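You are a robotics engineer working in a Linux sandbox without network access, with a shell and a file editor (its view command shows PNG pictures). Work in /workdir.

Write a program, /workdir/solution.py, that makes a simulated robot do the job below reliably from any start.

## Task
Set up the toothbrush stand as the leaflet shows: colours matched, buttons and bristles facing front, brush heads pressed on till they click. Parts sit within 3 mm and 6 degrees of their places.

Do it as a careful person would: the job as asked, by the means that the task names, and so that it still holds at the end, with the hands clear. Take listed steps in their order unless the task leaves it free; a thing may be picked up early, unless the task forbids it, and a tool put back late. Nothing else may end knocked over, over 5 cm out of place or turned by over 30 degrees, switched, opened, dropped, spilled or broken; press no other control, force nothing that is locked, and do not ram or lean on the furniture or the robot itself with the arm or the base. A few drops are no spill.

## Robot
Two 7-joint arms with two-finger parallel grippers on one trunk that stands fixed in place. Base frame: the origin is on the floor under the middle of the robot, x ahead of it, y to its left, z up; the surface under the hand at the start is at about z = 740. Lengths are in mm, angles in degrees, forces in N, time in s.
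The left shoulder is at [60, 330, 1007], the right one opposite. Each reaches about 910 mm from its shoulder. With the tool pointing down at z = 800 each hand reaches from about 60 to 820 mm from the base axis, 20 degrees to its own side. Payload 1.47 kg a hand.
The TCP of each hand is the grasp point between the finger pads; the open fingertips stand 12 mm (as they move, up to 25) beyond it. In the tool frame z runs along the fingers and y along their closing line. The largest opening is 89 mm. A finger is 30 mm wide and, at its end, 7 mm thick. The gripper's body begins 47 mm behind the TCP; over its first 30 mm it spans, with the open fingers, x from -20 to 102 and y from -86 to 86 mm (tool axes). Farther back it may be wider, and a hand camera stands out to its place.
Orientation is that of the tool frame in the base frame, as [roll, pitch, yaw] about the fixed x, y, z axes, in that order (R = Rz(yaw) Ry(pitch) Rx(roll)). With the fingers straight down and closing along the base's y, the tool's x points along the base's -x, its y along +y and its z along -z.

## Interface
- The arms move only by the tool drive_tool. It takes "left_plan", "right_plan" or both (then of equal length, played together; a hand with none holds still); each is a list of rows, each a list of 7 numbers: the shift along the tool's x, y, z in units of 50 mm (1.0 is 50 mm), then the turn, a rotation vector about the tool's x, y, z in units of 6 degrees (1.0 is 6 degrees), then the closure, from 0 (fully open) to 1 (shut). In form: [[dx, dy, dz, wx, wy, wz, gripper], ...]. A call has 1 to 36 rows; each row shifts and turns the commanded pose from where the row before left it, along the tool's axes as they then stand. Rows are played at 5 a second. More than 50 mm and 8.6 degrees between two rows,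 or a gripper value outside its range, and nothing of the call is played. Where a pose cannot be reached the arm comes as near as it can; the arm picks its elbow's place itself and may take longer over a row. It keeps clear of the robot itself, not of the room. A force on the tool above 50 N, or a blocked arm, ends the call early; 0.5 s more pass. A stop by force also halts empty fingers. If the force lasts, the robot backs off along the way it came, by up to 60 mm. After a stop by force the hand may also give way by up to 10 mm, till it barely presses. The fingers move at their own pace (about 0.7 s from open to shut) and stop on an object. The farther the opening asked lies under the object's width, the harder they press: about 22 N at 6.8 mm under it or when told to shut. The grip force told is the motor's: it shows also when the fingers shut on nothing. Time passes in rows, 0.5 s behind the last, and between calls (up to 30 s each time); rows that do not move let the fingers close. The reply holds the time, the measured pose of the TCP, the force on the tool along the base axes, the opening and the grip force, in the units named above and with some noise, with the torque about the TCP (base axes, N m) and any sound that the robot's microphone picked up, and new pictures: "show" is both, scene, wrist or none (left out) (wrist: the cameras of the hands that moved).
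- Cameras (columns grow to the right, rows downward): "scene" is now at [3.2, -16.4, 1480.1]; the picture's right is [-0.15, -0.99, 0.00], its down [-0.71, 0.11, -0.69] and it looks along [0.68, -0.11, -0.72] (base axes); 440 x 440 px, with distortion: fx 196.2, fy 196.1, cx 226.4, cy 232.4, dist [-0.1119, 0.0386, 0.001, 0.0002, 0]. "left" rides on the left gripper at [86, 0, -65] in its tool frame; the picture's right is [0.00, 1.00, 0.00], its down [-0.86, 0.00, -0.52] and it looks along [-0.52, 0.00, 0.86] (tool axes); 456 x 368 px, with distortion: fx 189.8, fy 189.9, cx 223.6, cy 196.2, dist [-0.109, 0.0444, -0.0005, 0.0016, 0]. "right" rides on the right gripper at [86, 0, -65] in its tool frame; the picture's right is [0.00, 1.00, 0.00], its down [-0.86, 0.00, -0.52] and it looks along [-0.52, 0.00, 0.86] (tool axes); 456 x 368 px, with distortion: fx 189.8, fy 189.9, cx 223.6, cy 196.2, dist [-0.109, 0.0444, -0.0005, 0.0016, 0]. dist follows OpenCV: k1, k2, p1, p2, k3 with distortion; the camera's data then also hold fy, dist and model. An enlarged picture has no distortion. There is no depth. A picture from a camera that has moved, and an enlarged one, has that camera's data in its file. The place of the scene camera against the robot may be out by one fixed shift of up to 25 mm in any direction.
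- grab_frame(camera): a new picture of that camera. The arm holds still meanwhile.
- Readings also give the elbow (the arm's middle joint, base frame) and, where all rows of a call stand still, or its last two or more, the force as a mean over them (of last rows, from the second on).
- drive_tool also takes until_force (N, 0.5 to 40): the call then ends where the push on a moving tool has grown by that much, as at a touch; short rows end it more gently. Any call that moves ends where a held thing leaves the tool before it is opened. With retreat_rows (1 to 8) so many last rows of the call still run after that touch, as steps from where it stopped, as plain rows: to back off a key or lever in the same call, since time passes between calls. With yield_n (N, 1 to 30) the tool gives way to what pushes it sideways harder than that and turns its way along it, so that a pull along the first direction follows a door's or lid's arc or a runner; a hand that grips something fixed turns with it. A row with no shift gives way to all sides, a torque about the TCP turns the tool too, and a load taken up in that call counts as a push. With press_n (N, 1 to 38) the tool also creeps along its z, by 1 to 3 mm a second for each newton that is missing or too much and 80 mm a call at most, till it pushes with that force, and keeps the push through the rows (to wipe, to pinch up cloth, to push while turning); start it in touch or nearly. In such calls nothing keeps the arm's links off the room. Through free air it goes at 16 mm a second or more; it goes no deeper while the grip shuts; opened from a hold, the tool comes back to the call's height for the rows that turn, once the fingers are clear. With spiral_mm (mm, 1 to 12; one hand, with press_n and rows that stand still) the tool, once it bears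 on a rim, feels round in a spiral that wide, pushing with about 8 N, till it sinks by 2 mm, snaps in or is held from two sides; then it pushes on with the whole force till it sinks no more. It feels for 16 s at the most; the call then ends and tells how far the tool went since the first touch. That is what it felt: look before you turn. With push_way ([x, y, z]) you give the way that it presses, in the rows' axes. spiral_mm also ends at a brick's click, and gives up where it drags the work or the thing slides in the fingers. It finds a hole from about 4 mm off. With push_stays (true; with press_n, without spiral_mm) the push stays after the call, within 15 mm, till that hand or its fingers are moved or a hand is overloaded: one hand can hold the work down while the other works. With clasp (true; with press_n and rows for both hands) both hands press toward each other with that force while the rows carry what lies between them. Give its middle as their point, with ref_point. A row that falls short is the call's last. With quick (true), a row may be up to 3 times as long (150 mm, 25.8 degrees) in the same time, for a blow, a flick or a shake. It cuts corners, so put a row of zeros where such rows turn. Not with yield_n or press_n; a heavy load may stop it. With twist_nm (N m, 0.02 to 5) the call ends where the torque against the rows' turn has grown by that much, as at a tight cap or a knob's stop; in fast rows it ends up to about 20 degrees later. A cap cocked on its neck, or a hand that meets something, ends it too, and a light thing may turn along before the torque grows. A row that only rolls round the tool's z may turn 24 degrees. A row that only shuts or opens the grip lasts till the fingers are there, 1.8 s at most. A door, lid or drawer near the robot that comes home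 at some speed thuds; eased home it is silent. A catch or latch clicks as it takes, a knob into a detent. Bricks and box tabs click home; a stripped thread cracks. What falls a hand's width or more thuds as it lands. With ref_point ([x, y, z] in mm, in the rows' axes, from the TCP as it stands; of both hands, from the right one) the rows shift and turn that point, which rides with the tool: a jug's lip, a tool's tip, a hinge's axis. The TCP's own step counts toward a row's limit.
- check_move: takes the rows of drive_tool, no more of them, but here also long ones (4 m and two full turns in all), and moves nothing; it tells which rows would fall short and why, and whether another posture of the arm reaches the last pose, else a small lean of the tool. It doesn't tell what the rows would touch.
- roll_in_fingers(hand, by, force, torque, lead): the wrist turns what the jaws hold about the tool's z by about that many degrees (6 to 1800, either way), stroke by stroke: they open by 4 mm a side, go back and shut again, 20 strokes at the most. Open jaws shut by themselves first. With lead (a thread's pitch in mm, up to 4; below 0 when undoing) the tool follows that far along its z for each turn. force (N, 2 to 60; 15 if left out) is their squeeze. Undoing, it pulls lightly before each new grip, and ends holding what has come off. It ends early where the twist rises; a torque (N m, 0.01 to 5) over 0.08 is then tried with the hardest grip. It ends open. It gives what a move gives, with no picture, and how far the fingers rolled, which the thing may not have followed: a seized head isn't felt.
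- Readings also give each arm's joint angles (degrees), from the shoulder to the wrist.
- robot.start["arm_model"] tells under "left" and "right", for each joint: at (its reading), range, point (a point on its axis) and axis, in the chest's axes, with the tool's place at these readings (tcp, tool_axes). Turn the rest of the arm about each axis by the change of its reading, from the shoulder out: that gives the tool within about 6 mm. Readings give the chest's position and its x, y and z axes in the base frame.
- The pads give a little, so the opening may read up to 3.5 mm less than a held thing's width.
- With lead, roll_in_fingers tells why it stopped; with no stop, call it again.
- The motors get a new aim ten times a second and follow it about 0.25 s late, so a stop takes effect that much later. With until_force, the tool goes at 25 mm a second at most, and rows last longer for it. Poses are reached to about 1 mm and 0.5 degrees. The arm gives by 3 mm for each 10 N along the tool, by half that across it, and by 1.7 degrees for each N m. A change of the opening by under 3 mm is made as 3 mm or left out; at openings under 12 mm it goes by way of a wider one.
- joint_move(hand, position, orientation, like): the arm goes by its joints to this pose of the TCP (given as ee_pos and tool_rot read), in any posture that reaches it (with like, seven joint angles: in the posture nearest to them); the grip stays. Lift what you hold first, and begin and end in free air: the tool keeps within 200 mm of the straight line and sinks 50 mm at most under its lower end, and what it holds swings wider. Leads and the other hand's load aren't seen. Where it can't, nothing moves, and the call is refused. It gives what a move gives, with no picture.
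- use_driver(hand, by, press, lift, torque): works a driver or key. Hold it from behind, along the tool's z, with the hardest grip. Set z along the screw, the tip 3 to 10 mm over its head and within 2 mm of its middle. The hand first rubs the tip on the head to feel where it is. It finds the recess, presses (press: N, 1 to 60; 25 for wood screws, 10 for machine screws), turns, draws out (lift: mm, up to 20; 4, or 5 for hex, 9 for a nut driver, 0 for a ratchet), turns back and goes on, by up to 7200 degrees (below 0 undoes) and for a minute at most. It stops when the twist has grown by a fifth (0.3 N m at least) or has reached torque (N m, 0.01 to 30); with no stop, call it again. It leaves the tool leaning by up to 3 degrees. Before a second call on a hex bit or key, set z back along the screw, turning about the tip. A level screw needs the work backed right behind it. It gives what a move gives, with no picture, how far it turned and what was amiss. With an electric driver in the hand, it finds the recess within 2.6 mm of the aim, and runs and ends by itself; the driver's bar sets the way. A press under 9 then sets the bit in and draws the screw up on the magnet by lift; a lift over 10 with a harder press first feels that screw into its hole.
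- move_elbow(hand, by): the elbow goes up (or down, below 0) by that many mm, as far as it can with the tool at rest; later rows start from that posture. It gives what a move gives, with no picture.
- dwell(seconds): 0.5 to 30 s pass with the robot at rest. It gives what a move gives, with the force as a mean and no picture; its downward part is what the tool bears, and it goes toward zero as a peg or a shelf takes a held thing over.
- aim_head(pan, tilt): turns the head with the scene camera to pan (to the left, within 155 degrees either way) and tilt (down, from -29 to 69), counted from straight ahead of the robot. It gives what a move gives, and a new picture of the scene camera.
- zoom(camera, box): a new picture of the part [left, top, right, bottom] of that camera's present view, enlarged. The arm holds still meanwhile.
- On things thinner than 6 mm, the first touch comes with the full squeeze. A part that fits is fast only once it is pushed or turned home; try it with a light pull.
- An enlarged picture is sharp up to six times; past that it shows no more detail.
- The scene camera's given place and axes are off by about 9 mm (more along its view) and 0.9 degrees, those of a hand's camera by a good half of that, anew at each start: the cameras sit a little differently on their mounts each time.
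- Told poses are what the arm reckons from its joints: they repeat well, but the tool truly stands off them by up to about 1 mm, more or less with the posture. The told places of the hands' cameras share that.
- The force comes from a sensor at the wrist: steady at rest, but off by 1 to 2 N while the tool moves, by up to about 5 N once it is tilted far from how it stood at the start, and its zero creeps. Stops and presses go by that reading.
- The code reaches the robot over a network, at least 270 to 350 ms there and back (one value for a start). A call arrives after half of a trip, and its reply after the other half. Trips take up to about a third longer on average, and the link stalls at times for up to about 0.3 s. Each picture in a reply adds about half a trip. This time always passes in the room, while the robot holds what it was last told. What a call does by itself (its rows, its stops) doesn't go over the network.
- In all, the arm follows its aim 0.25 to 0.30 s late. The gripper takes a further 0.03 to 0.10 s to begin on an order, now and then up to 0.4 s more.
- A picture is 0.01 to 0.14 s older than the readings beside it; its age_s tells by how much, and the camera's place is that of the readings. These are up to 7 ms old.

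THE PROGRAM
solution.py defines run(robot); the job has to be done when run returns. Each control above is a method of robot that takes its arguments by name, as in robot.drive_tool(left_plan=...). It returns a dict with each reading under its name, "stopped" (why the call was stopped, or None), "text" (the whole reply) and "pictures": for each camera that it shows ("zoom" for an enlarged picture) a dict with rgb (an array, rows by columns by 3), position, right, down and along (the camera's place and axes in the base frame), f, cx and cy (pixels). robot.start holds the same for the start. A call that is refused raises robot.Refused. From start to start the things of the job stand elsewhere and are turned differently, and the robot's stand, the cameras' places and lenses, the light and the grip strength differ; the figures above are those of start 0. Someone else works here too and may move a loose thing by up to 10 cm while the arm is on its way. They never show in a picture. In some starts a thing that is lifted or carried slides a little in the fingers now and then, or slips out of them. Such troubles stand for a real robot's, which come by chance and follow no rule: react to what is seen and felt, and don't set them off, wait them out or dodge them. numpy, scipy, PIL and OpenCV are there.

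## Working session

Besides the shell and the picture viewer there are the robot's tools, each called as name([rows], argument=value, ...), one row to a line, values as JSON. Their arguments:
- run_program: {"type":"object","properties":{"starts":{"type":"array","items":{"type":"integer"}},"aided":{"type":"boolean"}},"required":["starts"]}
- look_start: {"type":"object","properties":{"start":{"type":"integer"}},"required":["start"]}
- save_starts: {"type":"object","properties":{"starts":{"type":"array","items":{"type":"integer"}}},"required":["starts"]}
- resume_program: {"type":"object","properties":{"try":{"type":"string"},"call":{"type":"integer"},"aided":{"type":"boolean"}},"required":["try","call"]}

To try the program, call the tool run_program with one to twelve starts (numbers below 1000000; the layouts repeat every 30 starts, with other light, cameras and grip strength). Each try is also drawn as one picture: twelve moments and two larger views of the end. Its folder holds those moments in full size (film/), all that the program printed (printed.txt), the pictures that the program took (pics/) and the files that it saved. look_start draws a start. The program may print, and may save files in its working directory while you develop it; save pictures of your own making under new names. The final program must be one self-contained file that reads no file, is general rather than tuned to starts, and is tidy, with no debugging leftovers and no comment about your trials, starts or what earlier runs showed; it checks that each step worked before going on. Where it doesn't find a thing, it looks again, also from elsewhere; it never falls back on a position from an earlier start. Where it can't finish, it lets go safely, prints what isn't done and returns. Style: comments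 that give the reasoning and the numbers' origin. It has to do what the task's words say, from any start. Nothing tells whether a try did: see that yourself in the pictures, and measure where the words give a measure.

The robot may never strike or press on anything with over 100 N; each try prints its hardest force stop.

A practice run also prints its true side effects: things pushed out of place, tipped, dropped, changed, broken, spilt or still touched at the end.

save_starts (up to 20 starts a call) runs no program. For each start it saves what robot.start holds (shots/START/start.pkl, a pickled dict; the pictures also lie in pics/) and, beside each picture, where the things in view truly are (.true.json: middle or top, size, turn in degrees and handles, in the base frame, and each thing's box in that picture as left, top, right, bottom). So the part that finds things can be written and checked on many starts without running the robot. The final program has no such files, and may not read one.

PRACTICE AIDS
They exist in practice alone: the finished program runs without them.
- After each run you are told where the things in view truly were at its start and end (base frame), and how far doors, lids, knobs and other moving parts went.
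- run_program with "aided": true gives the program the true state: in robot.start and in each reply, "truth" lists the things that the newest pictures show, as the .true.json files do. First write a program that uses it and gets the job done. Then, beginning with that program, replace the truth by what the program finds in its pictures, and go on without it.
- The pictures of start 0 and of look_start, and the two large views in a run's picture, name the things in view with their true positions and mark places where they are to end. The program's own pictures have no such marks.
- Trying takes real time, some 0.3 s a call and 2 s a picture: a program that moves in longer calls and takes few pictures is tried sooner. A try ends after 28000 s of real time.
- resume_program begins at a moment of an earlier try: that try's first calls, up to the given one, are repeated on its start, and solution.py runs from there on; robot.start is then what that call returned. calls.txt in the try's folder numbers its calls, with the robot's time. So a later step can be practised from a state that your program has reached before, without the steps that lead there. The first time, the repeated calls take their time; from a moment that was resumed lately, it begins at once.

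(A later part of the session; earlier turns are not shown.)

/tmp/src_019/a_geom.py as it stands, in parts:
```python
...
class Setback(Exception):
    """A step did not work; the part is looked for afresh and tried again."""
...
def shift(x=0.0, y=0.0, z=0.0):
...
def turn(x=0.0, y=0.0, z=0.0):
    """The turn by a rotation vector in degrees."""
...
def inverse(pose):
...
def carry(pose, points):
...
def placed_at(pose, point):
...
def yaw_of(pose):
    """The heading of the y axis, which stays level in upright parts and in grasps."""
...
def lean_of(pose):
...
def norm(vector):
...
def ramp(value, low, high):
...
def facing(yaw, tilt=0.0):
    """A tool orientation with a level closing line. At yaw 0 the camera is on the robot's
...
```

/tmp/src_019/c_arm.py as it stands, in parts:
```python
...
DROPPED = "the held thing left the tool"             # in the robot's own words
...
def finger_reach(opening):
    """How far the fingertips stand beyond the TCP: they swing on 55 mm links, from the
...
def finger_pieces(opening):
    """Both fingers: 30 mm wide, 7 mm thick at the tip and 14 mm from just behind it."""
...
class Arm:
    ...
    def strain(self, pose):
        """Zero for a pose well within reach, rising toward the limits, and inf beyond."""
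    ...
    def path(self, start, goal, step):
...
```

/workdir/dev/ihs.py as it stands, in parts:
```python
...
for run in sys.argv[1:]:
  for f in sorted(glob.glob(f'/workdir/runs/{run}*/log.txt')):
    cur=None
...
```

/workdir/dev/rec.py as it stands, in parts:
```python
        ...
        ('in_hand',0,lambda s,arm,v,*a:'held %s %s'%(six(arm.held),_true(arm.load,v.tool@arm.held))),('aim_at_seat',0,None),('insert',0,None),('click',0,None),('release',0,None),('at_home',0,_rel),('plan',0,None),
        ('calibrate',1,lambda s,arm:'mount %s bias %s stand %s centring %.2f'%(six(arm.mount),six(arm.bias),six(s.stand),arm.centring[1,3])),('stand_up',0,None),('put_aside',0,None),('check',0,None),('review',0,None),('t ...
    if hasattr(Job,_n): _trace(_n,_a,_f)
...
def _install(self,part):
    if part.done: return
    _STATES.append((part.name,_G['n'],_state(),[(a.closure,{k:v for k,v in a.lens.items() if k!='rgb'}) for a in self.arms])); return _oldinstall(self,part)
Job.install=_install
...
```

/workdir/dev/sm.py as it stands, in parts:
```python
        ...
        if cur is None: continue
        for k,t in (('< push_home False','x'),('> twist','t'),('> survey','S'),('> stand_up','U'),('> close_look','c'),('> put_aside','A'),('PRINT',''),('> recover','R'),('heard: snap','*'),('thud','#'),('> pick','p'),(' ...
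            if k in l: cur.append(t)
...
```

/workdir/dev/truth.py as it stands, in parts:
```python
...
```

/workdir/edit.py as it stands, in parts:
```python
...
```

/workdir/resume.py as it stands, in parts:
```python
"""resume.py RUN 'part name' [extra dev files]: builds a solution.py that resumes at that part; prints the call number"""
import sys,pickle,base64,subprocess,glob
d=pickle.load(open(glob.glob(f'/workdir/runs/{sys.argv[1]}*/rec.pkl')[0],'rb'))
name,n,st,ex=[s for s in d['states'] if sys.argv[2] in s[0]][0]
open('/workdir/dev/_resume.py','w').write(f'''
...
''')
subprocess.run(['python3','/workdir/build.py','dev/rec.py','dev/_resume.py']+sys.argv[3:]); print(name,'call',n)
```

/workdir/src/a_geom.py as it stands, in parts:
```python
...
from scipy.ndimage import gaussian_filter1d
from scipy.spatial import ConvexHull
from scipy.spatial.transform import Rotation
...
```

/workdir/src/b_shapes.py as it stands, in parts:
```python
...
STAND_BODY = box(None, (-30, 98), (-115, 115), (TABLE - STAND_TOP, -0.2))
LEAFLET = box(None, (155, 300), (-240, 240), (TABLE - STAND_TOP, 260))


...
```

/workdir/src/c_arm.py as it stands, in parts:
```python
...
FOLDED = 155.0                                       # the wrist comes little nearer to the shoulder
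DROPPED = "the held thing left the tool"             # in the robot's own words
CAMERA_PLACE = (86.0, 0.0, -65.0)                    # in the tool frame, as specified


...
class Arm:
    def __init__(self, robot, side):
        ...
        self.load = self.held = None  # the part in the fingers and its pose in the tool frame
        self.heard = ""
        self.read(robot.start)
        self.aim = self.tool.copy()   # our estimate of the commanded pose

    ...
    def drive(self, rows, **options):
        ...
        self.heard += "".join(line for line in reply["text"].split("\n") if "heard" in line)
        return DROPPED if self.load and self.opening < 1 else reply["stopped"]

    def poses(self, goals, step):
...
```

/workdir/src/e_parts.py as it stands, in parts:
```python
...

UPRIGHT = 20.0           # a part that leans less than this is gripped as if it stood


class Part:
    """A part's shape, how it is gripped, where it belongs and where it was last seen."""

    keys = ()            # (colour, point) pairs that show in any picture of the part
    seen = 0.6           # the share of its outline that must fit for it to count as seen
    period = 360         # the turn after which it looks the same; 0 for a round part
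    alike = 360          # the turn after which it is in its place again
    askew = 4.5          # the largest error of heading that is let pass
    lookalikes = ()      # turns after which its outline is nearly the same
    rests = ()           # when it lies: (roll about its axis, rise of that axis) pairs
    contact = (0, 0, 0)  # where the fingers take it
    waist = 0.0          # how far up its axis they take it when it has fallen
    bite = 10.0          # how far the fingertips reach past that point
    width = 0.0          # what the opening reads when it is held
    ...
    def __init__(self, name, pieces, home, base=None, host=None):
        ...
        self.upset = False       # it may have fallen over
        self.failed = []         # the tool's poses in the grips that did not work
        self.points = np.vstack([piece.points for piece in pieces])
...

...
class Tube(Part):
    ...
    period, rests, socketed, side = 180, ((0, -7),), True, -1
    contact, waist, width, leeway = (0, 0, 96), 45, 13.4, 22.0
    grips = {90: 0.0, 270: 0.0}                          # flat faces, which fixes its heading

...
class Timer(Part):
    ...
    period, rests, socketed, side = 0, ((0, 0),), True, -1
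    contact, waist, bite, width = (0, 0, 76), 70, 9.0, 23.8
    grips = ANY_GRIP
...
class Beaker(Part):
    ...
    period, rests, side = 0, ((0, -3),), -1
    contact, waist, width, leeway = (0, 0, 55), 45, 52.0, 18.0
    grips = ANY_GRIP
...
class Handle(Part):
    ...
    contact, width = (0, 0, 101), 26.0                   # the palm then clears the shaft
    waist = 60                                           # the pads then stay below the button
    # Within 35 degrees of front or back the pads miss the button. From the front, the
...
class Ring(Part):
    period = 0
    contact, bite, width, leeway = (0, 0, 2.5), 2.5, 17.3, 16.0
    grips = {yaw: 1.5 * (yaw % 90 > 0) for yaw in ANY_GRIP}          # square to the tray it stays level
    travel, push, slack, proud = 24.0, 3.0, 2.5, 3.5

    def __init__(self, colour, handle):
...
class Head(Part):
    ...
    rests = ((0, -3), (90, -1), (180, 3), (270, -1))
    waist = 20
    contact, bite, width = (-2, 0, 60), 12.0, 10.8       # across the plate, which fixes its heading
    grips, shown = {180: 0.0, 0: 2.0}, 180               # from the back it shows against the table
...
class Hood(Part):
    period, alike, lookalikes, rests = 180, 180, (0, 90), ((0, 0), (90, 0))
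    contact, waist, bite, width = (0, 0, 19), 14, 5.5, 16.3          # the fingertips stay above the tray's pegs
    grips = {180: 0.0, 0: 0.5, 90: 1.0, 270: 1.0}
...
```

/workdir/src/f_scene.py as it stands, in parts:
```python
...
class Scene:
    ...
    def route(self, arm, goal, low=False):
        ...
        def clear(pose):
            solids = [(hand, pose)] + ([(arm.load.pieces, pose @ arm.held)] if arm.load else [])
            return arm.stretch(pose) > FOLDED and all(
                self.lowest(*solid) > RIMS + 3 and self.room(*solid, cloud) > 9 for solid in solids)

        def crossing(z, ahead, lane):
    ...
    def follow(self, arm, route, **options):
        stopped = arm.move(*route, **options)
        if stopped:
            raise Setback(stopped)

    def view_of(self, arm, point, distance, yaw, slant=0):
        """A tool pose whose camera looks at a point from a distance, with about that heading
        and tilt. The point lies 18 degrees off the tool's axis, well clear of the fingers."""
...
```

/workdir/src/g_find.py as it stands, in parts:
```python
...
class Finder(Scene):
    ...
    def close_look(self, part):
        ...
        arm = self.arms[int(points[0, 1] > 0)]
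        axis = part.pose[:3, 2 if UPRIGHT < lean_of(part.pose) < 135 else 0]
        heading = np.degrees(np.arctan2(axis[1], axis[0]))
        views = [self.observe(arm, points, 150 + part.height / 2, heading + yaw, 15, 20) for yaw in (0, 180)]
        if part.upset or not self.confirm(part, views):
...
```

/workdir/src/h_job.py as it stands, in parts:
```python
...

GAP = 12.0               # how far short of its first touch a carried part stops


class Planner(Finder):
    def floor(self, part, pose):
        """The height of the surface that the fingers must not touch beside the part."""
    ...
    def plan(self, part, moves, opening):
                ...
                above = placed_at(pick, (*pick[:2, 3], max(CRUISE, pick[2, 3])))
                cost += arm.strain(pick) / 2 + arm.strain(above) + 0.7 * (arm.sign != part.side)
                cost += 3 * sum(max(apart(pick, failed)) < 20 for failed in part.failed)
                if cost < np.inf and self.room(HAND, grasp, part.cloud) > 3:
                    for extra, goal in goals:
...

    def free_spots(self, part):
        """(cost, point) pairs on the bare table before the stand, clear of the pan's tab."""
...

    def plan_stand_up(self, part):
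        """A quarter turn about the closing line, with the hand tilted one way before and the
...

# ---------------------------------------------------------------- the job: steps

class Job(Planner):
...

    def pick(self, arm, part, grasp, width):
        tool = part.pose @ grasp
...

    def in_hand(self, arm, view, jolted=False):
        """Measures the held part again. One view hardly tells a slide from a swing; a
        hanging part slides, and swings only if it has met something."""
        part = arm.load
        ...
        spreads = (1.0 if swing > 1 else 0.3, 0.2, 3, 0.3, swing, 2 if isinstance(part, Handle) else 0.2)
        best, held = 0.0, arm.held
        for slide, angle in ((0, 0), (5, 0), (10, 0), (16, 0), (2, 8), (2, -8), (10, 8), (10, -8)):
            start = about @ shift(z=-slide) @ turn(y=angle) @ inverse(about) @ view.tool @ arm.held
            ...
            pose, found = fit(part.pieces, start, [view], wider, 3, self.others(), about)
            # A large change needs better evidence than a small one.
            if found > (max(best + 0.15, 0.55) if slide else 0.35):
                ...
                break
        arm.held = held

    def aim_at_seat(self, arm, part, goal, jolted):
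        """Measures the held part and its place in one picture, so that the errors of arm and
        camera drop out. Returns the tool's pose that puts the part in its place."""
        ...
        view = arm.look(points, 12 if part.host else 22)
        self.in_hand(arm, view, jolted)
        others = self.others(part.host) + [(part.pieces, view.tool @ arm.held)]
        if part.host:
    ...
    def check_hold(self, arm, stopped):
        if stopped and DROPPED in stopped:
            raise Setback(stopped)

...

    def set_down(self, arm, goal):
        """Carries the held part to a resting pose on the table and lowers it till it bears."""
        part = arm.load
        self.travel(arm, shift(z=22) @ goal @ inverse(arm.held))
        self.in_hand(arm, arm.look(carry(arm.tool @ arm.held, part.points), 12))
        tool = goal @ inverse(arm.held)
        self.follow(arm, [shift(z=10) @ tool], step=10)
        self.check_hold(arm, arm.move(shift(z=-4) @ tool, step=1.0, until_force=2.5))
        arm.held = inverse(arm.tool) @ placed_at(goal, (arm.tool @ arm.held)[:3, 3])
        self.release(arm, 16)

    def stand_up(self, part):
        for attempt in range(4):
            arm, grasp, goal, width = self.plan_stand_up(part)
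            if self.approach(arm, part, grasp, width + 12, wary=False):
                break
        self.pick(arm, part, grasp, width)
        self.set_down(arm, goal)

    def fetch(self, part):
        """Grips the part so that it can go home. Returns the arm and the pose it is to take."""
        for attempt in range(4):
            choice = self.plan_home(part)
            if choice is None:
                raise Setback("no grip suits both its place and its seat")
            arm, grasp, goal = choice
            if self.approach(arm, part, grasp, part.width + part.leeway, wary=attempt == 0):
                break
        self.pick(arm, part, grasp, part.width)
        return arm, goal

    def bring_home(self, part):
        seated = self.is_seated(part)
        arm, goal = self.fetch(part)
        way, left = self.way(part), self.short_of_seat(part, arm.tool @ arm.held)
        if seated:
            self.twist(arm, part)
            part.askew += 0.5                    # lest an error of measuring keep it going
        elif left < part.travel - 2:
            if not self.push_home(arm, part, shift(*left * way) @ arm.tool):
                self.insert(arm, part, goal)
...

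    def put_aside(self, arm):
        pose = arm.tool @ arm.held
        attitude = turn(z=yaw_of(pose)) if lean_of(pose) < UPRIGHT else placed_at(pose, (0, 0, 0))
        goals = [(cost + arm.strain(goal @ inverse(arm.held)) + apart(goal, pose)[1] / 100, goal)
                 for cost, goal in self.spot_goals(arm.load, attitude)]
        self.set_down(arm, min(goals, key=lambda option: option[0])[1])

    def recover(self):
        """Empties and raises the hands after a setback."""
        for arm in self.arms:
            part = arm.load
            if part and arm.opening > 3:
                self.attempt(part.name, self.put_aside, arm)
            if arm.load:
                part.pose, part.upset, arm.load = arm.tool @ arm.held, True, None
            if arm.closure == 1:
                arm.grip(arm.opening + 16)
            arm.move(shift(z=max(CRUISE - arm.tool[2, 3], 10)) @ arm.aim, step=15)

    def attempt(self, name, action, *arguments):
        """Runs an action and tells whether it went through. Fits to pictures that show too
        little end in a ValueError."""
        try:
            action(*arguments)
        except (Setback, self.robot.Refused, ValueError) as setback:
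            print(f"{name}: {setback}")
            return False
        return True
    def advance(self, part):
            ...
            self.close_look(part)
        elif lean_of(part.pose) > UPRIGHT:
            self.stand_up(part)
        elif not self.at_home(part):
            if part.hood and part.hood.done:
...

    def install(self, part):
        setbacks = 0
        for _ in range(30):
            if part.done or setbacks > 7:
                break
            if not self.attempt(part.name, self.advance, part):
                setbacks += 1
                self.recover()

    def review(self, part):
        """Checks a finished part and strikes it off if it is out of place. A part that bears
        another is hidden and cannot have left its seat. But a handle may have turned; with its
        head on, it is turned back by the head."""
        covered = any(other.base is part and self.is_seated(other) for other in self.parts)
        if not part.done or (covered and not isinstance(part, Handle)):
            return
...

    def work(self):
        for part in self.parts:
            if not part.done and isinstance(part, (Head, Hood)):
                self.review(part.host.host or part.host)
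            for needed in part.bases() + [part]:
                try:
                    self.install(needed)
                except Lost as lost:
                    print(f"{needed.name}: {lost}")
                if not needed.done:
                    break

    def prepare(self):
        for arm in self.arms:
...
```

```bash
cd /workdir; cp -r src /tmp/src_020
cat > /tmp/e.py <<'E'
import sys; sys.path.insert(0,'/workdir')
from edit import sub,between
# geometry
sub('src/a_geom.py','from scipy.spatial import ConvexHull','from scipy.spatial import ConvexHull, KDTree')
# arm
sub('src/c_arm.py','''DROPPED = "the held thing left the tool"             # in the robot's own words
''','''DROPPED = "the held thing left the tool"             # in the robot's own words
SLID = "it has slid in the fingers"
''')
sub('src/c_arm.py','''        self.heard = ""
        self.read''','''        self.gripped = 0.0            # the opening when it was taken
        self.sag = 0.0                # how far it may have slid down since
        self.heard = ""
        self.read''')
sub('src/c_arm.py','''        return DROPPED if self.load and self.opening < 1 else reply["stopped"]
''','''        if self.load and self.opening < self.gripped - 4:
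            return DROPPED if self.opening < 1 else SLID
        return reply["stopped"]
''')
# parts
sub('src/e_parts.py','''    waist = 0.0          # how far up its axis they take it when it has fallen
''','''    waists = ()          # how far up its axis they can take it otherwise, the best first
''')
sub('src/e_parts.py','''    contact, waist, width, leeway = (0, 0, 96), 45, 13.4, 22.0
''','''    contact, waists, width, leeway = (0, 0, 96), (45, 10, 70, 96), 13.4, 22.0
''')
sub('src/e_parts.py','contact, waist, bite, width = (0, 0, 76), 70, 9.0, 23.8','contact, waists, bite, width = (0, 0, 76), (70, 14, 82, 4), 9.0, 23.8')
sub('src/e_parts.py','contact, waist, width, leeway = (0, 0, 55), 45, 52.0, 18.0','contact, waists, width, leeway = (0, 0, 55), (45, 20), 52.0, 18.0')
sub('src/e_parts.py','''    waist = 60                                           # the pads then stay below the button''','''    waists = (60, 35, 10, 101)                           # the pads stay clear of the button''')
sub('src/e_parts.py','''    contact, bite, width, leeway = (0, 0, 2.5), 2.5, 17.3, 16.0
''','''    contact, waists, bite, width, leeway = (0, 0, 2.5), (2.5,), 2.5, 17.3, 16.0
''')
sub('src/e_parts.py','''    travel, push, slack, proud = 24.0, 3.0, 2.5, 3.5
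''','''    # The collar stops it 5 mm short. Past that, the fingertips may meet the handle 3 mm short.
    travel, push, slack, proud = 24.0, 3.0, 3.8, 3.5
''')
sub('src/e_parts.py','    waist = 20\n','    waists = (20, 5, 60)\n')
sub('src/e_parts.py','contact, waist, bite, width = (0, 0, 19), 14, 5.5, 16.3          # the fingertips stay above the tray\'s pegs','contact, waists, bite, width = (0, 0, 19), (14,), 5.5, 16.3      # the fingertips stay above the tray\'s pegs')
sub('src/e_parts.py','''UPRIGHT = 20.0           # a part that leans less than this is gripped as if it stood
''','''UPRIGHT = 20.0           # a part that leans less than this is gripped as if it stood


def lies(pose):
    """Whether a part is neither upright nor upside down."""
    return UPRIGHT < lean_of(pose) < 135


def heading_of(pose):
    """Where the axis of a lying part points, or else where its back faces."""
    axis = pose[:3, 2 if lies(pose) else 0]
    return np.degrees(np.arctan2(axis[1], axis[0]))
''')
sub('src/g_find.py','''        axis = part.pose[:3, 2 if UPRIGHT < lean_of(part.pose) < 135 else 0]
        heading = np.degrees(np.arctan2(axis[1], axis[0]))
''','''        heading = heading_of(part.pose)
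''')
# scene
sub('src/f_scene.py','''            solids = [(hand, pose)] + ([(arm.load.pieces, pose @ arm.held)] if arm.load else [])
''','''            solids = [(hand, pose)]
            if arm.load:
                solids += [(arm.load.pieces, shift(z=-sag) @ pose @ arm.held) for sag in (arm.sag, 0)]
''')
sub('src/f_scene.py','''        if stopped:
            raise Setback(stopped)

    def view_of''','''        if stopped:
            self.stand_sure &= DROPPED in stopped                    # anything else may have been a knock
            raise Setback(stopped)

    def view_of''')
# job
sub('src/h_job.py','''                cost += arm.strain(pick) / 2 + arm.strain(above) + 0.7 * (arm.sign != part.side)
''','''                cost += arm.strain(pick) / 2 + arm.strain(above)
                cost += ramp(arm.sign * (self.stand[1, 3] - pick[1, 3]), 0, 150)         # reaching across
''')
between('src/h_job.py','    def plan_stand_up','# ---------------------------------------------------------------- the job: steps','''    def plan_shift(self, part, waist, leeway, quarter):
        """A move to the free table, with or without a quarter turn toward upright. The turn is
        about the closing line, with the hand tilted one way before it and the other way after."""
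        attitude = placed_at(part.pose, (0, 0, 0))
        angle = quarter * (lean_of(part.pose) if lies(part.pose) else 90)
        band = part.cloud[np.abs(part.cloud[:, 2] - waist) < 12]
        moves, widest = [], 0.0
        for heading in heading_of(part.pose) + np.arange(0, 1 if lies(part.pose) else 360, 90):
            closing = turn(z=heading)[:3, 1]
            goals = self.spot_goals(part, turn(*-angle * closing) @ attitude)
            width = np.ptp(carry(attitude, band) @ closing)
            widest = max(widest, width)
            for tilt, flip in itertools.product(np.arange(-16, 17, 8) * (1 if quarter else 2), (0, 180)):
                tool = facing(heading, tilt + (45 - angle) * quarter) @ turn(z=flip)
                grasp = self.grasp(part, (0, 0, waist), tool, width, 9.0)
                # After the turn the fingers must not reach below the part either.
                rest = goals[0][1]
                sunk = TABLE + 0.7 - self.lowest(finger_pieces(width), rest @ grasp)
                moves.append((abs(tilt - 3) / 20, inverse(rest) @ shift(z=max(sunk, 0)) @ rest @ grasp, goals))
        choice = self.plan(part, moves, widest + leeway + 2)
        return choice and (*choice, np.ptp(band @ choice[1][:3, 1]), leeway)

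    def plan_rescue(self, part):
        """Stands a fallen part up or, where that is out of reach, first lays it elsewhere:
        (arm, grasp, goal, width across the grip, leeway), or None."""
        ways = [(part.waists[0], 12, True)] if lean_of(part.pose) > UPRIGHT else []
        ways += [(waist, leeway, False) for leeway in (12, 6) for waist in part.waists]
        return next(filter(None, (self.plan_shift(part, *way) for way in ways)), None)

    def plan_shove(self, part):
        """The shut fingertips push the part along the ground, toward where it has more room."""
        body, cloud = carry(part.pose, part.cloud), self.cloud(part)
        floor = self.floor(part, part.pose)
        walls = KDTree(cloud[cloud[:, 2] > floor + 2])
        moves = []
        for heading in heading_of(part.pose) + np.arange(0, 360, 90):
            ahead, left = turn(z=heading)[:3, :2].T
            gaps = [np.minimum(walls.query(body + length * ahead)[0], 40) for length in np.linspace(0, SHOVE, 5)]
            gain = gaps[-1].mean() - gaps[0].mean()
            edge = carry(inverse(self.stand), body + SHOVE * ahead)[:, 0].min()
            if gain < 1 or np.min(gaps) < min(gaps[0].min() - 1.5, 4) or edge < TABLE_FRONT + 30:
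                continue
            middle = body.mean(0)
            behind = middle + (((body - middle) @ ahead).min() - 22) * ahead
            goals = [(0.0, shift(*SHOVE * ahead) @ part.pose)]
            for aside, yaw, tilt in itertools.product((0, -6, 6, -12, 12), range(0, 360, 90), (0, -16, 16)):
                tool = shift(*behind + aside * left) @ facing(heading + yaw, tilt) @ shift(z=-finger_reach(0))
                tool = shift(z=floor + 2 - self.lowest(finger_pieces(0), tool)) @ tool
                moves.append((abs(aside) / 12 + abs(tilt) / 20 - gain / 4, inverse(part.pose) @ tool, goals))
        return self.plan(part, moves, 0)


''')
sub('src/h_job.py','''GAP = 12.0               # how far short of its first touch a carried part stops
''','''GAP = 12.0               # how far short of its first touch a carried part stops
SAG = 10.0               # how far it is allowed for to slide in the fingers on the way
SHOVE = 60.0             # how far a hemmed-in part is pushed at a time
TABLE_FRONT = -220.0     # the table's edge, in the stand's frame
''')
between('src/h_job.py','    def pick(self','    def in_hand','''    def descend(self, arm, part, grasp):
        """Lowers the fingers to the part, gently enough to stop at whatever is in their way."""
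        tool = part.pose @ grasp
        part.failed.append(tool)
        if not arm.can_follow(tool, shift(z=60) @ tool):             # from the posture it now has
            raise Setback("out of reach")
        self.follow(arm, [placed_at(tool, (*tool[:2, 3], arm.aim[2, 3] - 5))])
        if arm.move(tool, step=4, until_force=4) and arm.tool[2, 3] - tool[2, 3] > max(2.5, part.bite / 2):
            part.upset = not part.latched
            raise Setback("the fingers met something")

    def pick(self, arm, part, grasp, width):
        self.descend(arm, part, grasp)
        arm.grip(0)
        if abs(arm.opening - width) > 3.5 + width / 20:
            part.upset = not part.latched
            raise Setback("the fingers closed on something else")
        part.failed.pop()
        held = inverse(arm.tool) @ part.pose
        arm.load, arm.held = part, shift(y=-carry(held, part.contact)[1]) @ held   # the fingers centre it
        arm.gripped, arm.sag = arm.opening, SAG
        part.pose, part.sure = None, False

''')
sub('src/h_job.py','''        hanging part slides, and swings only if it has met something."""''','''        hanging part slides, and swings only if it has met something. Returns False if it is
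        nowhere near where it should be."""''')
sub('src/h_job.py','        best, held = 0.0, arm.held\n','        best, held, seen = 0.0, arm.held, False\n')
sub('src/h_job.py','''            # A large change needs better''','''            seen |= found > 0.25
            # A large change needs better''')
sub('src/h_job.py','''        arm.held = held

''','''        arm.held = held
        return seen

''')
sub('src/h_job.py','''        self.in_hand(arm, view, jolted)
''','''        if not self.in_hand(arm, view, jolted):
            raise Setback(SLID)
''')
sub('src/h_job.py','''        if stopped and DROPPED in stopped:
''','''        if stopped and (DROPPED in stopped or SLID in stopped):
''')
between('src/h_job.py','    def set_down','    def bring_home','''    def set_down(self, arm, goal):
        """Carries the held part to a resting pose on the table and lowers it till it bears. If
        it is not seen in the fingers as expected, that takes in all of the way down."""
        part = arm.load
        self.travel(arm, shift(z=GAP + arm.sag) @ goal @ inverse(arm.held))
        if self.in_hand(arm, arm.look(carry(arm.tool @ arm.held, part.points), 12)):
            self.follow(arm, [shift(z=10) @ goal @ inverse(arm.held)], step=10)
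        depth = self.lowest(finger_pieces(arm.opening), arm.aim) - TABLE + 3
        self.check_hold(arm, arm.move(shift(z=-depth) @ arm.aim, step=1.0, until_force=2.5))
        arm.held = inverse(arm.tool) @ placed_at(goal, (*(arm.tool @ arm.held)[:2, 3], goal[2, 3]))
        self.release(arm, 16)

    def shove(self, part):
        choice = self.plan_shove(part)
        if choice is None:
            raise Setback("it lies where the fingers have no room")
        arm, grasp, goal = choice
        self.approach(arm, part, grasp, 0, wary=False)
        self.descend(arm, part, grasp)
        arm.move(goal @ grasp, step=3, until_force=3)                # less than the stand takes to slide
        part.pose, part.upset = placed_at(part.pose, (arm.tool @ inverse(grasp))[:3, 3]), True
        self.recover()

    def rescue(self, part):
        """Brings a fallen or hemmed-in part a step nearer to standing free on the table."""
        for attempt in range(4):
            choice = self.plan_rescue(part)
            if choice is None:
                return self.shove(part)
            arm, grasp, goal, width, leeway = choice
            if self.approach(arm, part, grasp, width + leeway, wary=False):
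                break
        self.pick(arm, part, grasp, width)
        self.set_down(arm, goal)

    def fetch(self, part):
        """Grips the part so that it can go home. Returns the arm and the pose it is to take."""
        for attempt in range(4):
            choice = self.plan_home(part)
            if choice is None:
                part.hemmed = not self.has_entered(part, part.pose)
                raise Setback("no grip suits both its place and its seat")
            arm, grasp, goal = choice
            if self.approach(arm, part, grasp, part.width + part.leeway, wary=attempt == 0):
                break
        self.pick(arm, part, grasp, part.width)
        return arm, goal

''')
sub('src/e_parts.py','''        self.failed = [] ''','''        self.hemmed = False      # it cannot be taken home from where it stands
        self.failed = [] ''')
between('src/h_job.py','    def recover','    def attempt','''    def recover(self):
        """Empties and raises the hands after a setback."""
        for arm in self.arms:
            part = arm.load
            if part and arm.opening > 1:
                # At worst it now hangs by its upper end.
                top = carry(arm.tool @ arm.held, part.points)[:, 2].max()
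                arm.gripped, arm.sag = arm.opening, top - self.lowest(finger_pieces(arm.opening), arm.tool)
                self.attempt(part.name, self.put_aside, arm)
            if arm.load:
                part.pose, part.upset, arm.load = arm.tool @ arm.held, True, None
                arm.grip(arm.opening + 16)
            elif arm.closure == 1 and arm.opening > 1:
                arm.grip(arm.opening + 16)
            high = placed_at(arm.aim, (*arm.aim[:2, 3], CRUISE))
            for _ in range(8):                   # at a joint's limit a call gains only part of the way
                if arm.tool[2, 3] < CRUISE - 10:
                    arm.move(high, step=15)

''')
sub('src/h_job.py','''        elif lean_of(part.pose) > UPRIGHT:
            self.stand_up(part)
''','''        elif lean_of(part.pose) > UPRIGHT or part.hemmed:
            part.hemmed = False
            self.rescue(part)
''')
between('src/h_job.py','    def work(self)','    def prepare','''    def work(self):
        stuck = set()
        for part in self.parts:
            if not part.done and isinstance(part, (Head, Hood)):
                self.review(part.host.host or part.host)
            for needed in part.bases() + [part]:
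                if needed in stuck or not self.install(needed):
                    stuck.add(needed)
                    break

''')
between('src/h_job.py','    def install(self','    def review','''    def install(self, part):
        """Works on a part until it is in its place, and tells whether it is."""
        setbacks = 0
        try:
            for _ in range(40):
                if part.done or setbacks > 7:
                    break
                if not self.attempt(part.name, self.advance, part):
                    setbacks += 1
                    self.recover()
        except Lost as lost:
            print(f"{part.name}: {lost}")
        return part.done

''')
sub('dev/rec.py',"('stand_up',0,None)","('rescue',0,None),('shove',0,None),('plan_shift',1,None)")
sub('dev/rec.py',"    if part.done: return\n","    if part.done: return True\n")
sub('dev/sm.py',"('> stand_up','U')","('> rescue','U'),('> shove','V')")
sub('resume.py',"name,n,st,ex=[s for s in d['states'] if sys.argv[2] in s[0]][0]","key,_,k=sys.argv[2].partition('#')\nname,n,st,ex=[s for s in d['states'] if key in s[0]][int(k or 0)]")
E
python3 /tmp/e.py && python3 build.py && python3 -m pyflakes solution.py; grep -n "waist\b\|part.side\|\.side\b" src/*.py | head -20
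```

```text
src/c_arm.py:43:        self.robot, self.side = robot, side
src/c_arm.py:62:        self.tool = shift(*reply[self.side + "_ee_pos"])
src/c_arm.py:63:        angles = reply[self.side + "_tool_rot"]
src/c_arm.py:66:        self.opening = reply[self.side + "_gripper_width"]
src/c_arm.py:67:        self.force = np.array(reply[self.side + "_force"])
src/c_arm.py:68:        self.joints = np.array(reply[self.side + "_joint angles"])
src/c_arm.py:115:        reply = self.robot.drive_tool(**{self.side + "_plan": rows}, **options)
src/c_arm.py:131:        reply = self.robot.check_move(**{self.side + "_plan": self.rows(poses, self.aim)})
src/c_arm.py:155:        self.read(self.robot.joint_move(hand=self.side, position=self.park[:3, 3].tolist(),
src/c_arm.py:193:        picture = self.robot.zoom(camera=self.side, box=[float(v) for v in (*low, *high)])["pictures"]["zoom"]
src/g_find.py:196:        last = carry(self.stand, (-10, 290 * part.side, 0)) if part.pose is None else part.pose[:3, 3]
src/h_job.py:89:    def plan_shift(self, part, waist, leeway, quarter):
src/h_job.py:94:        band = part.cloud[np.abs(part.cloud[:, 2] - waist) < 12]
src/h_job.py:103:                grasp = self.grasp(part, (0, 0, waist), tool, width, 9.0)
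src/h_job.py:115:        ways += [(waist, leeway, False) for leeway in (12, 6) for waist in part.waists]
python3.13: No module named pyflakes
```

```bash
cd /workdir; cat > /tmp/e.py <<'E'
import sys; sys.path.insert(0,'/workdir')
from edit import sub,between
between('src/h_job.py','    def free_spots','    def plan_shift','''    def spot_goals(self, part, attitude):
        """(cost, pose) pairs for the part on the bare table before the stand, turned any way."""
        cloud = self.cloud(part)
        spots = carry(self.stand, [(x, y, TABLE - STAND_TOP) for x in (-105, -135) for y in (0, -50, 50)])
        return [(k / 20 + 20 * ramp(self.room(part.pieces, goal, cloud), 30, 0) ** 2, goal)
                for k, spot in enumerate(spots) for yaw in range(0, 360, 30)
                for goal in [shift(*spot) @ part.grounded(turn(z=yaw) @ attitude)]]

''')
between('src/h_job.py','    def set_down','    def shove','''    def set_down(self, arm, goal):
        """Carries the held part to a resting pose on the table and lowers it till it bears,
        which may be sooner or later than expected if it has slid or swung."""
        part = arm.load
        self.travel(arm, shift(z=GAP + arm.sag) @ goal @ inverse(arm.held))
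        self.in_hand(arm, arm.look(carry(arm.tool @ arm.held, part.points), 12))
        tool = goal @ inverse(arm.held)
        bottom = shift(z=TABLE - 3 - self.lowest(finger_pieces(arm.opening), tool)) @ tool
        self.check_hold(arm, arm.move(shift(z=8) @ tool, step=4, until_force=4)
                        or arm.move(bottom, step=1.0, until_force=2.5))
        arm.held = inverse(arm.tool) @ placed_at(goal, (*(arm.tool @ arm.held)[:2, 3], goal[2, 3]))
        self.release(arm, 16)

''')
between('src/h_job.py','    def put_aside','    def recover','''    def put_aside(self, arm):
        part, grasp = arm.load, inverse(arm.held)
        pose, cloud = arm.tool @ arm.held, self.cloud()
        attitude = turn(z=yaw_of(pose)) if lean_of(pose) < UPRIGHT else placed_at(pose, (0, 0, 0))
        goals = [(cost + arm.strain(goal @ grasp) + apart(goal, pose)[1] / 100, goal)
                 for cost, goal in self.spot_goals(part, attitude)]
        goals = [(cost + min(self.crowding(goal @ grasp, arm.opening + 16, cloud), 10), goal)
                 for cost, goal in heapq.nsmallest(18, goals, key=lambda option: option[0])]
        self.set_down(arm, min(goals, key=lambda option: option[0])[1])

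''')
E
python3 /tmp/e.py; cd dev; export OMP_NUM_THREADS=1; cat > t20.py <<'E'
from plansim import *
def desc(job,p,c):
    if not c: return 'NONE'
    arm,g,goal=c[:3]; pick=p.pose@g
    return '%s grasp z%.0f yaw %.0f tilt %.0f goal %s lean %.0f %s'%(arm.side,carry(g,(0,0,12))[2],yaw_of(pick),180-lean_of(pick),np.round(carry(inverse(job.stand)@goal,p.middle)),lean_of(goal),np.round(c[3:]))
def state(run,name,k):
    d=pickle.load(open(f'/workdir/runs/{run}/rec.pkl','rb')); job=setup(4)
    restore(job,[s for s in d['states'] if name in s[0]][k][2]); return job
if __name__=='__main__':
  for run,name,k,who in (('020_start5','pink handle',1,5),('020_start12','beaker',0,2),('020_start12','sand timer',1,2)):
    job=state(run,name,k); p=job.parts[who]; print(p.name,np.round(carry(inverse(job.stand)@p.pose,[(0,0,0),(0,0,p.height)])).tolist())
    t=time.time(); print(' rescue',desc(job,p,job.plan_rescue(p)),'%.1f'%(time.time()-t))
    t=time.time(); print(' shove',desc(job,p,job.plan_shove(p)),'%.1f'%(time.time()-t))
E
python3 t20.py
```

```text
pink handle [[76.0, 130.0, -27.0], [-78.0, 131.0, -27.0]]
 rescue NONE 1.8
 shove NONE 1.3
sand timer [[13.0, 1.0, 11.0], [99.0, -0.0, 12.0]]
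 rescue right grasp z14 yaw -1 tilt 0 goal [-105.  -50.  -29.] lean 90 [24. 12.] 3.3
 shove right grasp z105 yaw -1 tilt 16 goal [-4.  1. 12.] lean 90 [] 0.4
sand timer [[85.0, 34.0, 11.0], [-1.0, 39.0, 12.0]]
 rescue NONE 2.2
 shove NONE 1.2
```

```bash
cd /workdir/dev; export OMP_NUM_THREADS=1; cat > t21.py <<'E'
from lib import *
ims=[]
for run,n in (('020_start5',0),('020_start0',75),('020_start0',81),('020_start0',82)):
    sc,V,d=load(run); v=V[n]; sc.stand=d['views'][17]['state']['stand']
    im=draw(v,[],k=2)
    P=carry(sc.stand,LEAFLET.points)
    for i in range(8):
        for j in range(i):
            if (LEAFLET.points[i]!=LEAFLET.points[j]).sum()==1:
                pts=np.linspace(P[i],P[j],30); pts=pts[carry(inverse(v.camera),pts)[:,2]>30]
                for q in v.pixels(pts): cv2.circle(im,tuple(np.clip(q*2,-9999,9999).astype(int).tolist()),2,(0,255,255),-1)
    f='/tmp/l%d.png'%len(ims); cv2.imwrite(f,im); ims.append(f)
import subprocess; subprocess.run(['python3','/workdir/montage.py','/workdir/tmp/t.png','2','600']+ims)
E
python3 t21.py; grep -il leaflet ../shots/0/pics/*.true.json; python3 - <<'E'
import json
t=json.load(open('/workdir/shots/0/pics/000_scene.true.json'))
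t=t['things'] if isinstance(t,dict) else t
print([ (x['name'],x.get('centre',x.get('top')),x.get('size')) for x in t if not any(k in x['name'] for k in ('handle','ring','head','hood'))])
E
```

```text
[('drip pan', [484.0, -325.0, 751.0], [190.0, 84.0, 14.0]), ('mint paste tube', [637.0, -288.0, 806.0], [41.0, 28.0, 125.0]), ('sand timer', [575.0, -256.0, 787.0], [24.0, 24.0, 86.0]), ('rinsing beaker', [635.0, -395.0, 782.0], [56.0, 56.0, 75.0])]
```

View /workdir/tmp/t.png

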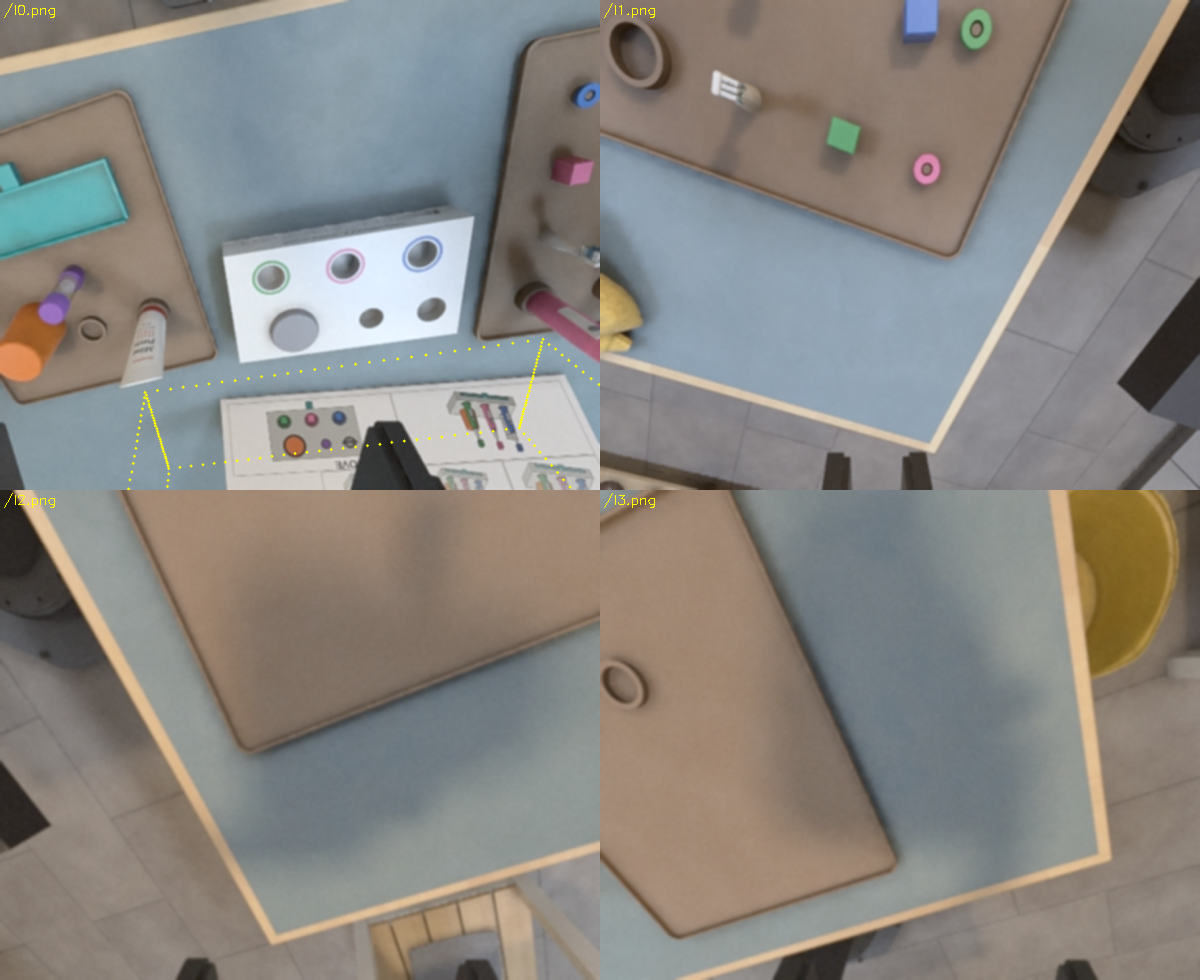

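```bash
cd /workdir/dev; export OMP_NUM_THREADS=1; cat > t21.py <<'E'
from lib import *
# rectified top views on the table plane from the first picture
ims=[]
for run in ('020_start0','020_start1','020_start2','020_start3','020_start10','020_start12','020_start14','019_start6','019_start7','019_start8','019_start9','019_start13'):
    d=pickle.load(open(f'/workdir/runs/{run}/rec.pkl','rb')); r=d['views'][0]; a=FakeArm(r['side']); a.tool=r['tool']; a.opening=r['opening']; a.mount=d['mounts'][r['side']]
    v=View({**r['pic'],'rgb':cv2.imdecode(r['pic']['rgb'],1)},a); st=d['views'][17]['state']['stand']
    X,Y=np.meshgrid(np.arange(280,-60,-1.5),np.arange(300,-300,-1.5),indexing='ij')
    P=carry(st,np.stack([X,Y,np.full_like(X,-41)],-1)); px=v.pixels(P)
    im=(np.clip(sample(v.rgb,px)*v.shows(px)[...,None],0,1)**.75*255).astype(np.uint8)[...,::-1].copy()
    for x in (155,200): im[int((280-x)/1.5),::4]=(0,0,255)
    for y in (-140,140): im[::4,int((300-y)/1.5)]=(0,0,255)
    cv2.putText(im,run[4:],(3,218),0,.5,(0,255,255),1); ims.append(im)
cv2.imwrite('/workdir/tmp/t.png',np.vstack([np.hstack(ims[i:i+3]) for i in range(0,12,3)]))
E
python3 t21.py
```

```text
(no output)
```

View /workdir/tmp/t.png

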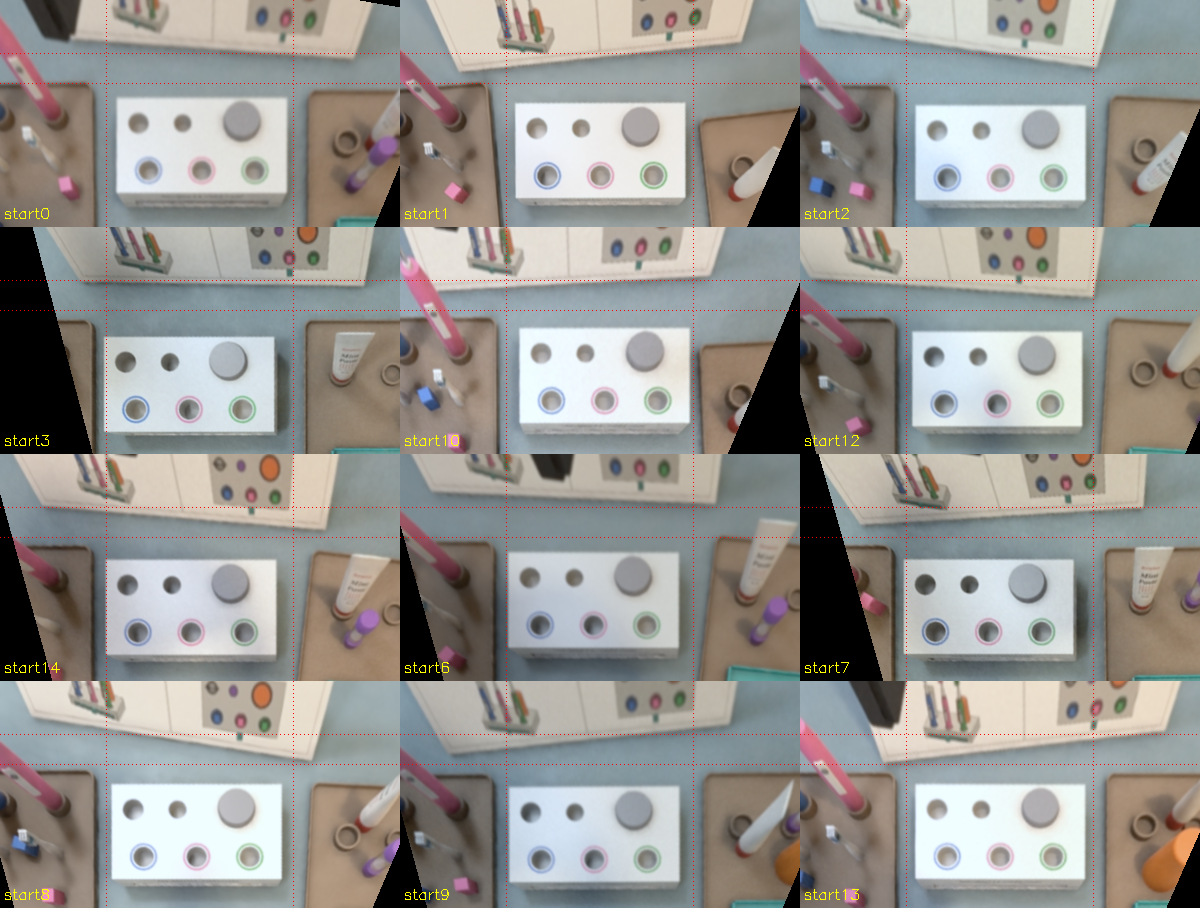

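```bash
cd /workdir/dev; export OMP_NUM_THREADS=1; cat > /tmp/a.py <<'E'
import sys; sys.path.insert(0,'/workdir/dev')
from lib import *
for run,pts in (('019_start8',[(32,35),(12,0),(313,78),(334,0)]),('020_start14',[(42,52),(14,0),(325,75),(336,0)]),('020_start1',[(60,72),(24,0),(342,42),(353,0)])):
    d=pickle.load(open(f'/workdir/runs/{run}/rec.pkl','rb')); r=d['views'][0]; st=d['views'][17]['state']['stand']
    C=carry(inverse(st),r['pic']['position']); h=C[2]+41
    Q=np.array([(280-1.5*v,300-1.5*u) for u,v in pts]); e=Q[0]-Q[2]; W=norm(e); e/=W; u=np.array([e[1],-e[0]])
    for a,b in ((0,1),(2,3)):
        dq=Q[b]-Q[a]; w=(Q[a]-C[:2])/h
        # dq ~ tan*u + w
        print(run,'width %.0f'%W,'lean %.0f'%np.degrees(np.arctan((dq@u)*(w@e)/(dq@e)-w@u)))
E
python3 /tmp/a.py
```

```text
019_start8 width 426 lean 19
019_start8 width 426 lean 30
020_start14 width 426 lean 31
020_start14 width 426 lean 50
020_start1 width 425 lean 22
020_start1 width 425 lean 34
```

```bash
cd /workdir; cat > /tmp/e.py <<'E'
import sys; sys.path.insert(0,'/workdir')
from edit import sub,between
sub('src/b_shapes.py','''LEAFLET = box(None, (155, 300), (-240, 240), (TABLE - STAND_TOP, 260))
''','''# Room enough for the leaflet, which stands somewhere behind and leans back.
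LEAFLET = Piece(None, [(x, y, z) for y in (-240, 240) for x, z in ((155, -41), (300, -41), (300, 260), (225, 260))])
''')
sub('src/h_job.py',"itertools.product((0, -6, 6, -12, 12), range(0, 360, 90), (0, -16, 16))","itertools.product((0, -7, 7), range(0, 360, 45), (0, -15, 15, -30, 30))")
E
python3 /tmp/e.py; cd dev; export OMP_NUM_THREADS=1; python3 t20.py; cat > t22.py <<'E'
from t20 import *
# synthetic poses against the walls
rng=np.random.default_rng(int(sys.argv[1])); res=[]
for trial in range(int(sys.argv[2])):
    job=setup(int(rng.choice([0,3,4,5,7,10,12]))); k=int(rng.choice([1,2,3,4,5,6,4,5,6,7,8,9,10,11,12,13,14,15]))
    for q in job.parts[:k]: q.pose=job.stand@q.home; q.done=True
    p=job.parts[k]; cloud=job.cloud(p); rests=p.fallen() if not isinstance(p,Ring) else p.standing()
    where=rng.choice(['left' if p.side>0 else 'right','front','top'],p=[.6,.2,.2])
    for _ in range(3000):
        rest=rests[rng.integers(len(rests))]
        x,y,z={'left':(rng.uniform(-60,90),rng.uniform(115,150),-41),'right':(rng.uniform(-60,90),-rng.uniform(115,150),-41),'front':(rng.uniform(-70,-30),rng.uniform(-110,110),-41),'top':(rng.uniform(-20,90),rng.uniform(-105,105),0.5)}[where]
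        pose=shift(*carry(job.stand,(x,y,z)))@rest
        if 0<job.room(p.pieces,pose,cloud)<4 and np.abs(carry(inverse(job.stand)@pose,p.points)[:,1]).max()<165: break
    else: continue
    p.pose=pose; t=time.time(); steps=[]
    for n in range(4):
        c=job.plan_home(p) if lean_of(p.pose)<UPRIGHT else None
        if c: steps.append('home'); break
        c=job.plan_rescue(p)
        if c: steps.append('turn' if lean_of(c[2])<lean_of(p.pose)-10 else 'lay'); break
        c=job.plan_shove(p)
        if not c: steps.append('STUCK'); break
        steps.append('shove'); p.pose=c[2]
    print(p.name[-12:],where,np.round(carry(inverse(job.stand)@pose,[(0,0,0),(0,0,p.height)])[:,:2]).astype(int).tolist(),steps,'%.0fs'%(time.time()-t),flush=True)
E
timeout 500 python3 t22.py 1 45
```

```text
pink handle [[76.0, 130.0, -27.0], [-78.0, 131.0, -27.0]]
 rescue NONE 1.8
 shove left grasp z-22 yaw -90 tilt 15 goal [-61. 131. -27.] lean 90 [] 1.5
sand timer [[13.0, 1.0, 11.0], [99.0, -0.0, 12.0]]
 rescue right grasp z70 yaw -1 tilt 0 goal [-105.  -50.  -29.] lean 90 [24. 12.] 0.8
 shove left grasp z108 yaw -1 tilt 0 goal [-4.  1. 12.] lean 90 [] 1.2
sand timer [[85.0, 34.0, 11.0], [-1.0, 39.0, 12.0]]
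 rescue NONE 2.3
 shove NONE 2.3
en name ring top [[40, -99], [40, -99]] ['home'] 3s
s brush head left [[66, 154], [40, 87]] ['lay'] 1s
blue handle top [[-68, 116], [74, 54]] ['lay'] 1s
paste tube right [[142, -136], [18, -136]] ['lay'] 0s
pink handle left [[-22, 139], [131, 123]] ['STUCK'] 4s
green handle left [[28, 151], [-116, 97]] ['lay'] 1s
beaker right [[-51, -135], [-51, -135]] ['turn'] 2s
s brush head left [[-37, 139], [33, 123]] ['STUCK'] 3s
paste tube front [[-47, 103], [-85, -15]] ['shove', 'lay'] 5s
paste tube front [[-73, -129], [-49, -7]] ['lay'] 1s
s brush head left [[21, 125], [-50, 117]] ['shove', 'turn'] 6s
en name ring left [[61, 124], [61, 124]] ['shove', 'home'] 11s
paste tube top [[35, 38], [114, 134]] ['lay'] 1s
s brush head left [[-58, 106], [7, 136]] ['lay'] 3s
pink hood front [[-41, 85], [-48, 61]] ['STUCK'] 4s
beaker front [[-57, -28], [-80, -99]] ['STUCK'] 3s
pink handle left [[118, 126], [-34, 150]] ['STUCK'] 3s
green handle front [[-71, 101], [-67, -53]] ['lay'] 1s
paste tube right [[22, -144], [145, -128]] ['STUCK'] 3s
green hood left [[19, 139], [-1, 124]] ['STUCK'] 4s
blue handle left [[157, 117], [8, 156]] ['lay'] 1s
s brush head left [[7, 140], [-45, 91]] ['STUCK'] 6s
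pink handle left [[153, 133], [-1, 141]] ['lay'] 1s
paste tube front [[-81, -147], [-43, -29]] ['lay'] 0s
green hood left [[-44, 139], [-24, 125]] ['shove', 'lay'] 4s
s brush head left [[44, 161], [48, 90]] ['lay'] 1s
ue name ring left [[-41, 117], [-41, 117]] ['home'] 1s
beaker right [[-56, -126], [-56, -126]] ['turn'] 0s
sand timer right [[60, -127], [-26, -127]] ['shove', 'turn'] 3s
sand timer front [[-47, 48], [-86, -29]] ['turn'] 2s
beaker front [[-49, -139], [-86, -74]] ['shove', 'turn'] 1s
pink handle front [[-33, 143], [-105, 7]] ['lay'] 1s
green hood left [[27, 125], [3, 125]] ['shove', 'turn'] 5s
ue name ring left [[74, 125], [74, 125]] ['shove', 'home'] 8s
blue hood front [[-52, -8], [-77, -8]] ['turn'] 3s
blue handle left [[125, 146], [-27, 123]] ['lay'] 1s
nk name ring left [[20, 125], [20, 125]] ['shove', 'home'] 8s
s brush head top [[73, -104], [1, -96]] ['shove', 'lay'] 6s
pink handle left [[99, 136], [-54, 128]] ['shove', 'lay'] 3s
blue hood left [[-30, 139], [-9, 124]] ['STUCK'] 5s
pink handle front [[-38, 152], [-66, 0]] ['lay'] 1s
blue hood top [[25, -35], [33, -11]] ['STUCK'] 1s
green handle front [[-72, -10], [-37, 140]] ['shove', 'lay'] 4s
nk name ring top [[79, 52], [79, 52]] ['STUCK'] 4s
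en name ring left [[60, 127], [60, 127]] ['shove', 'home'] 8s
```

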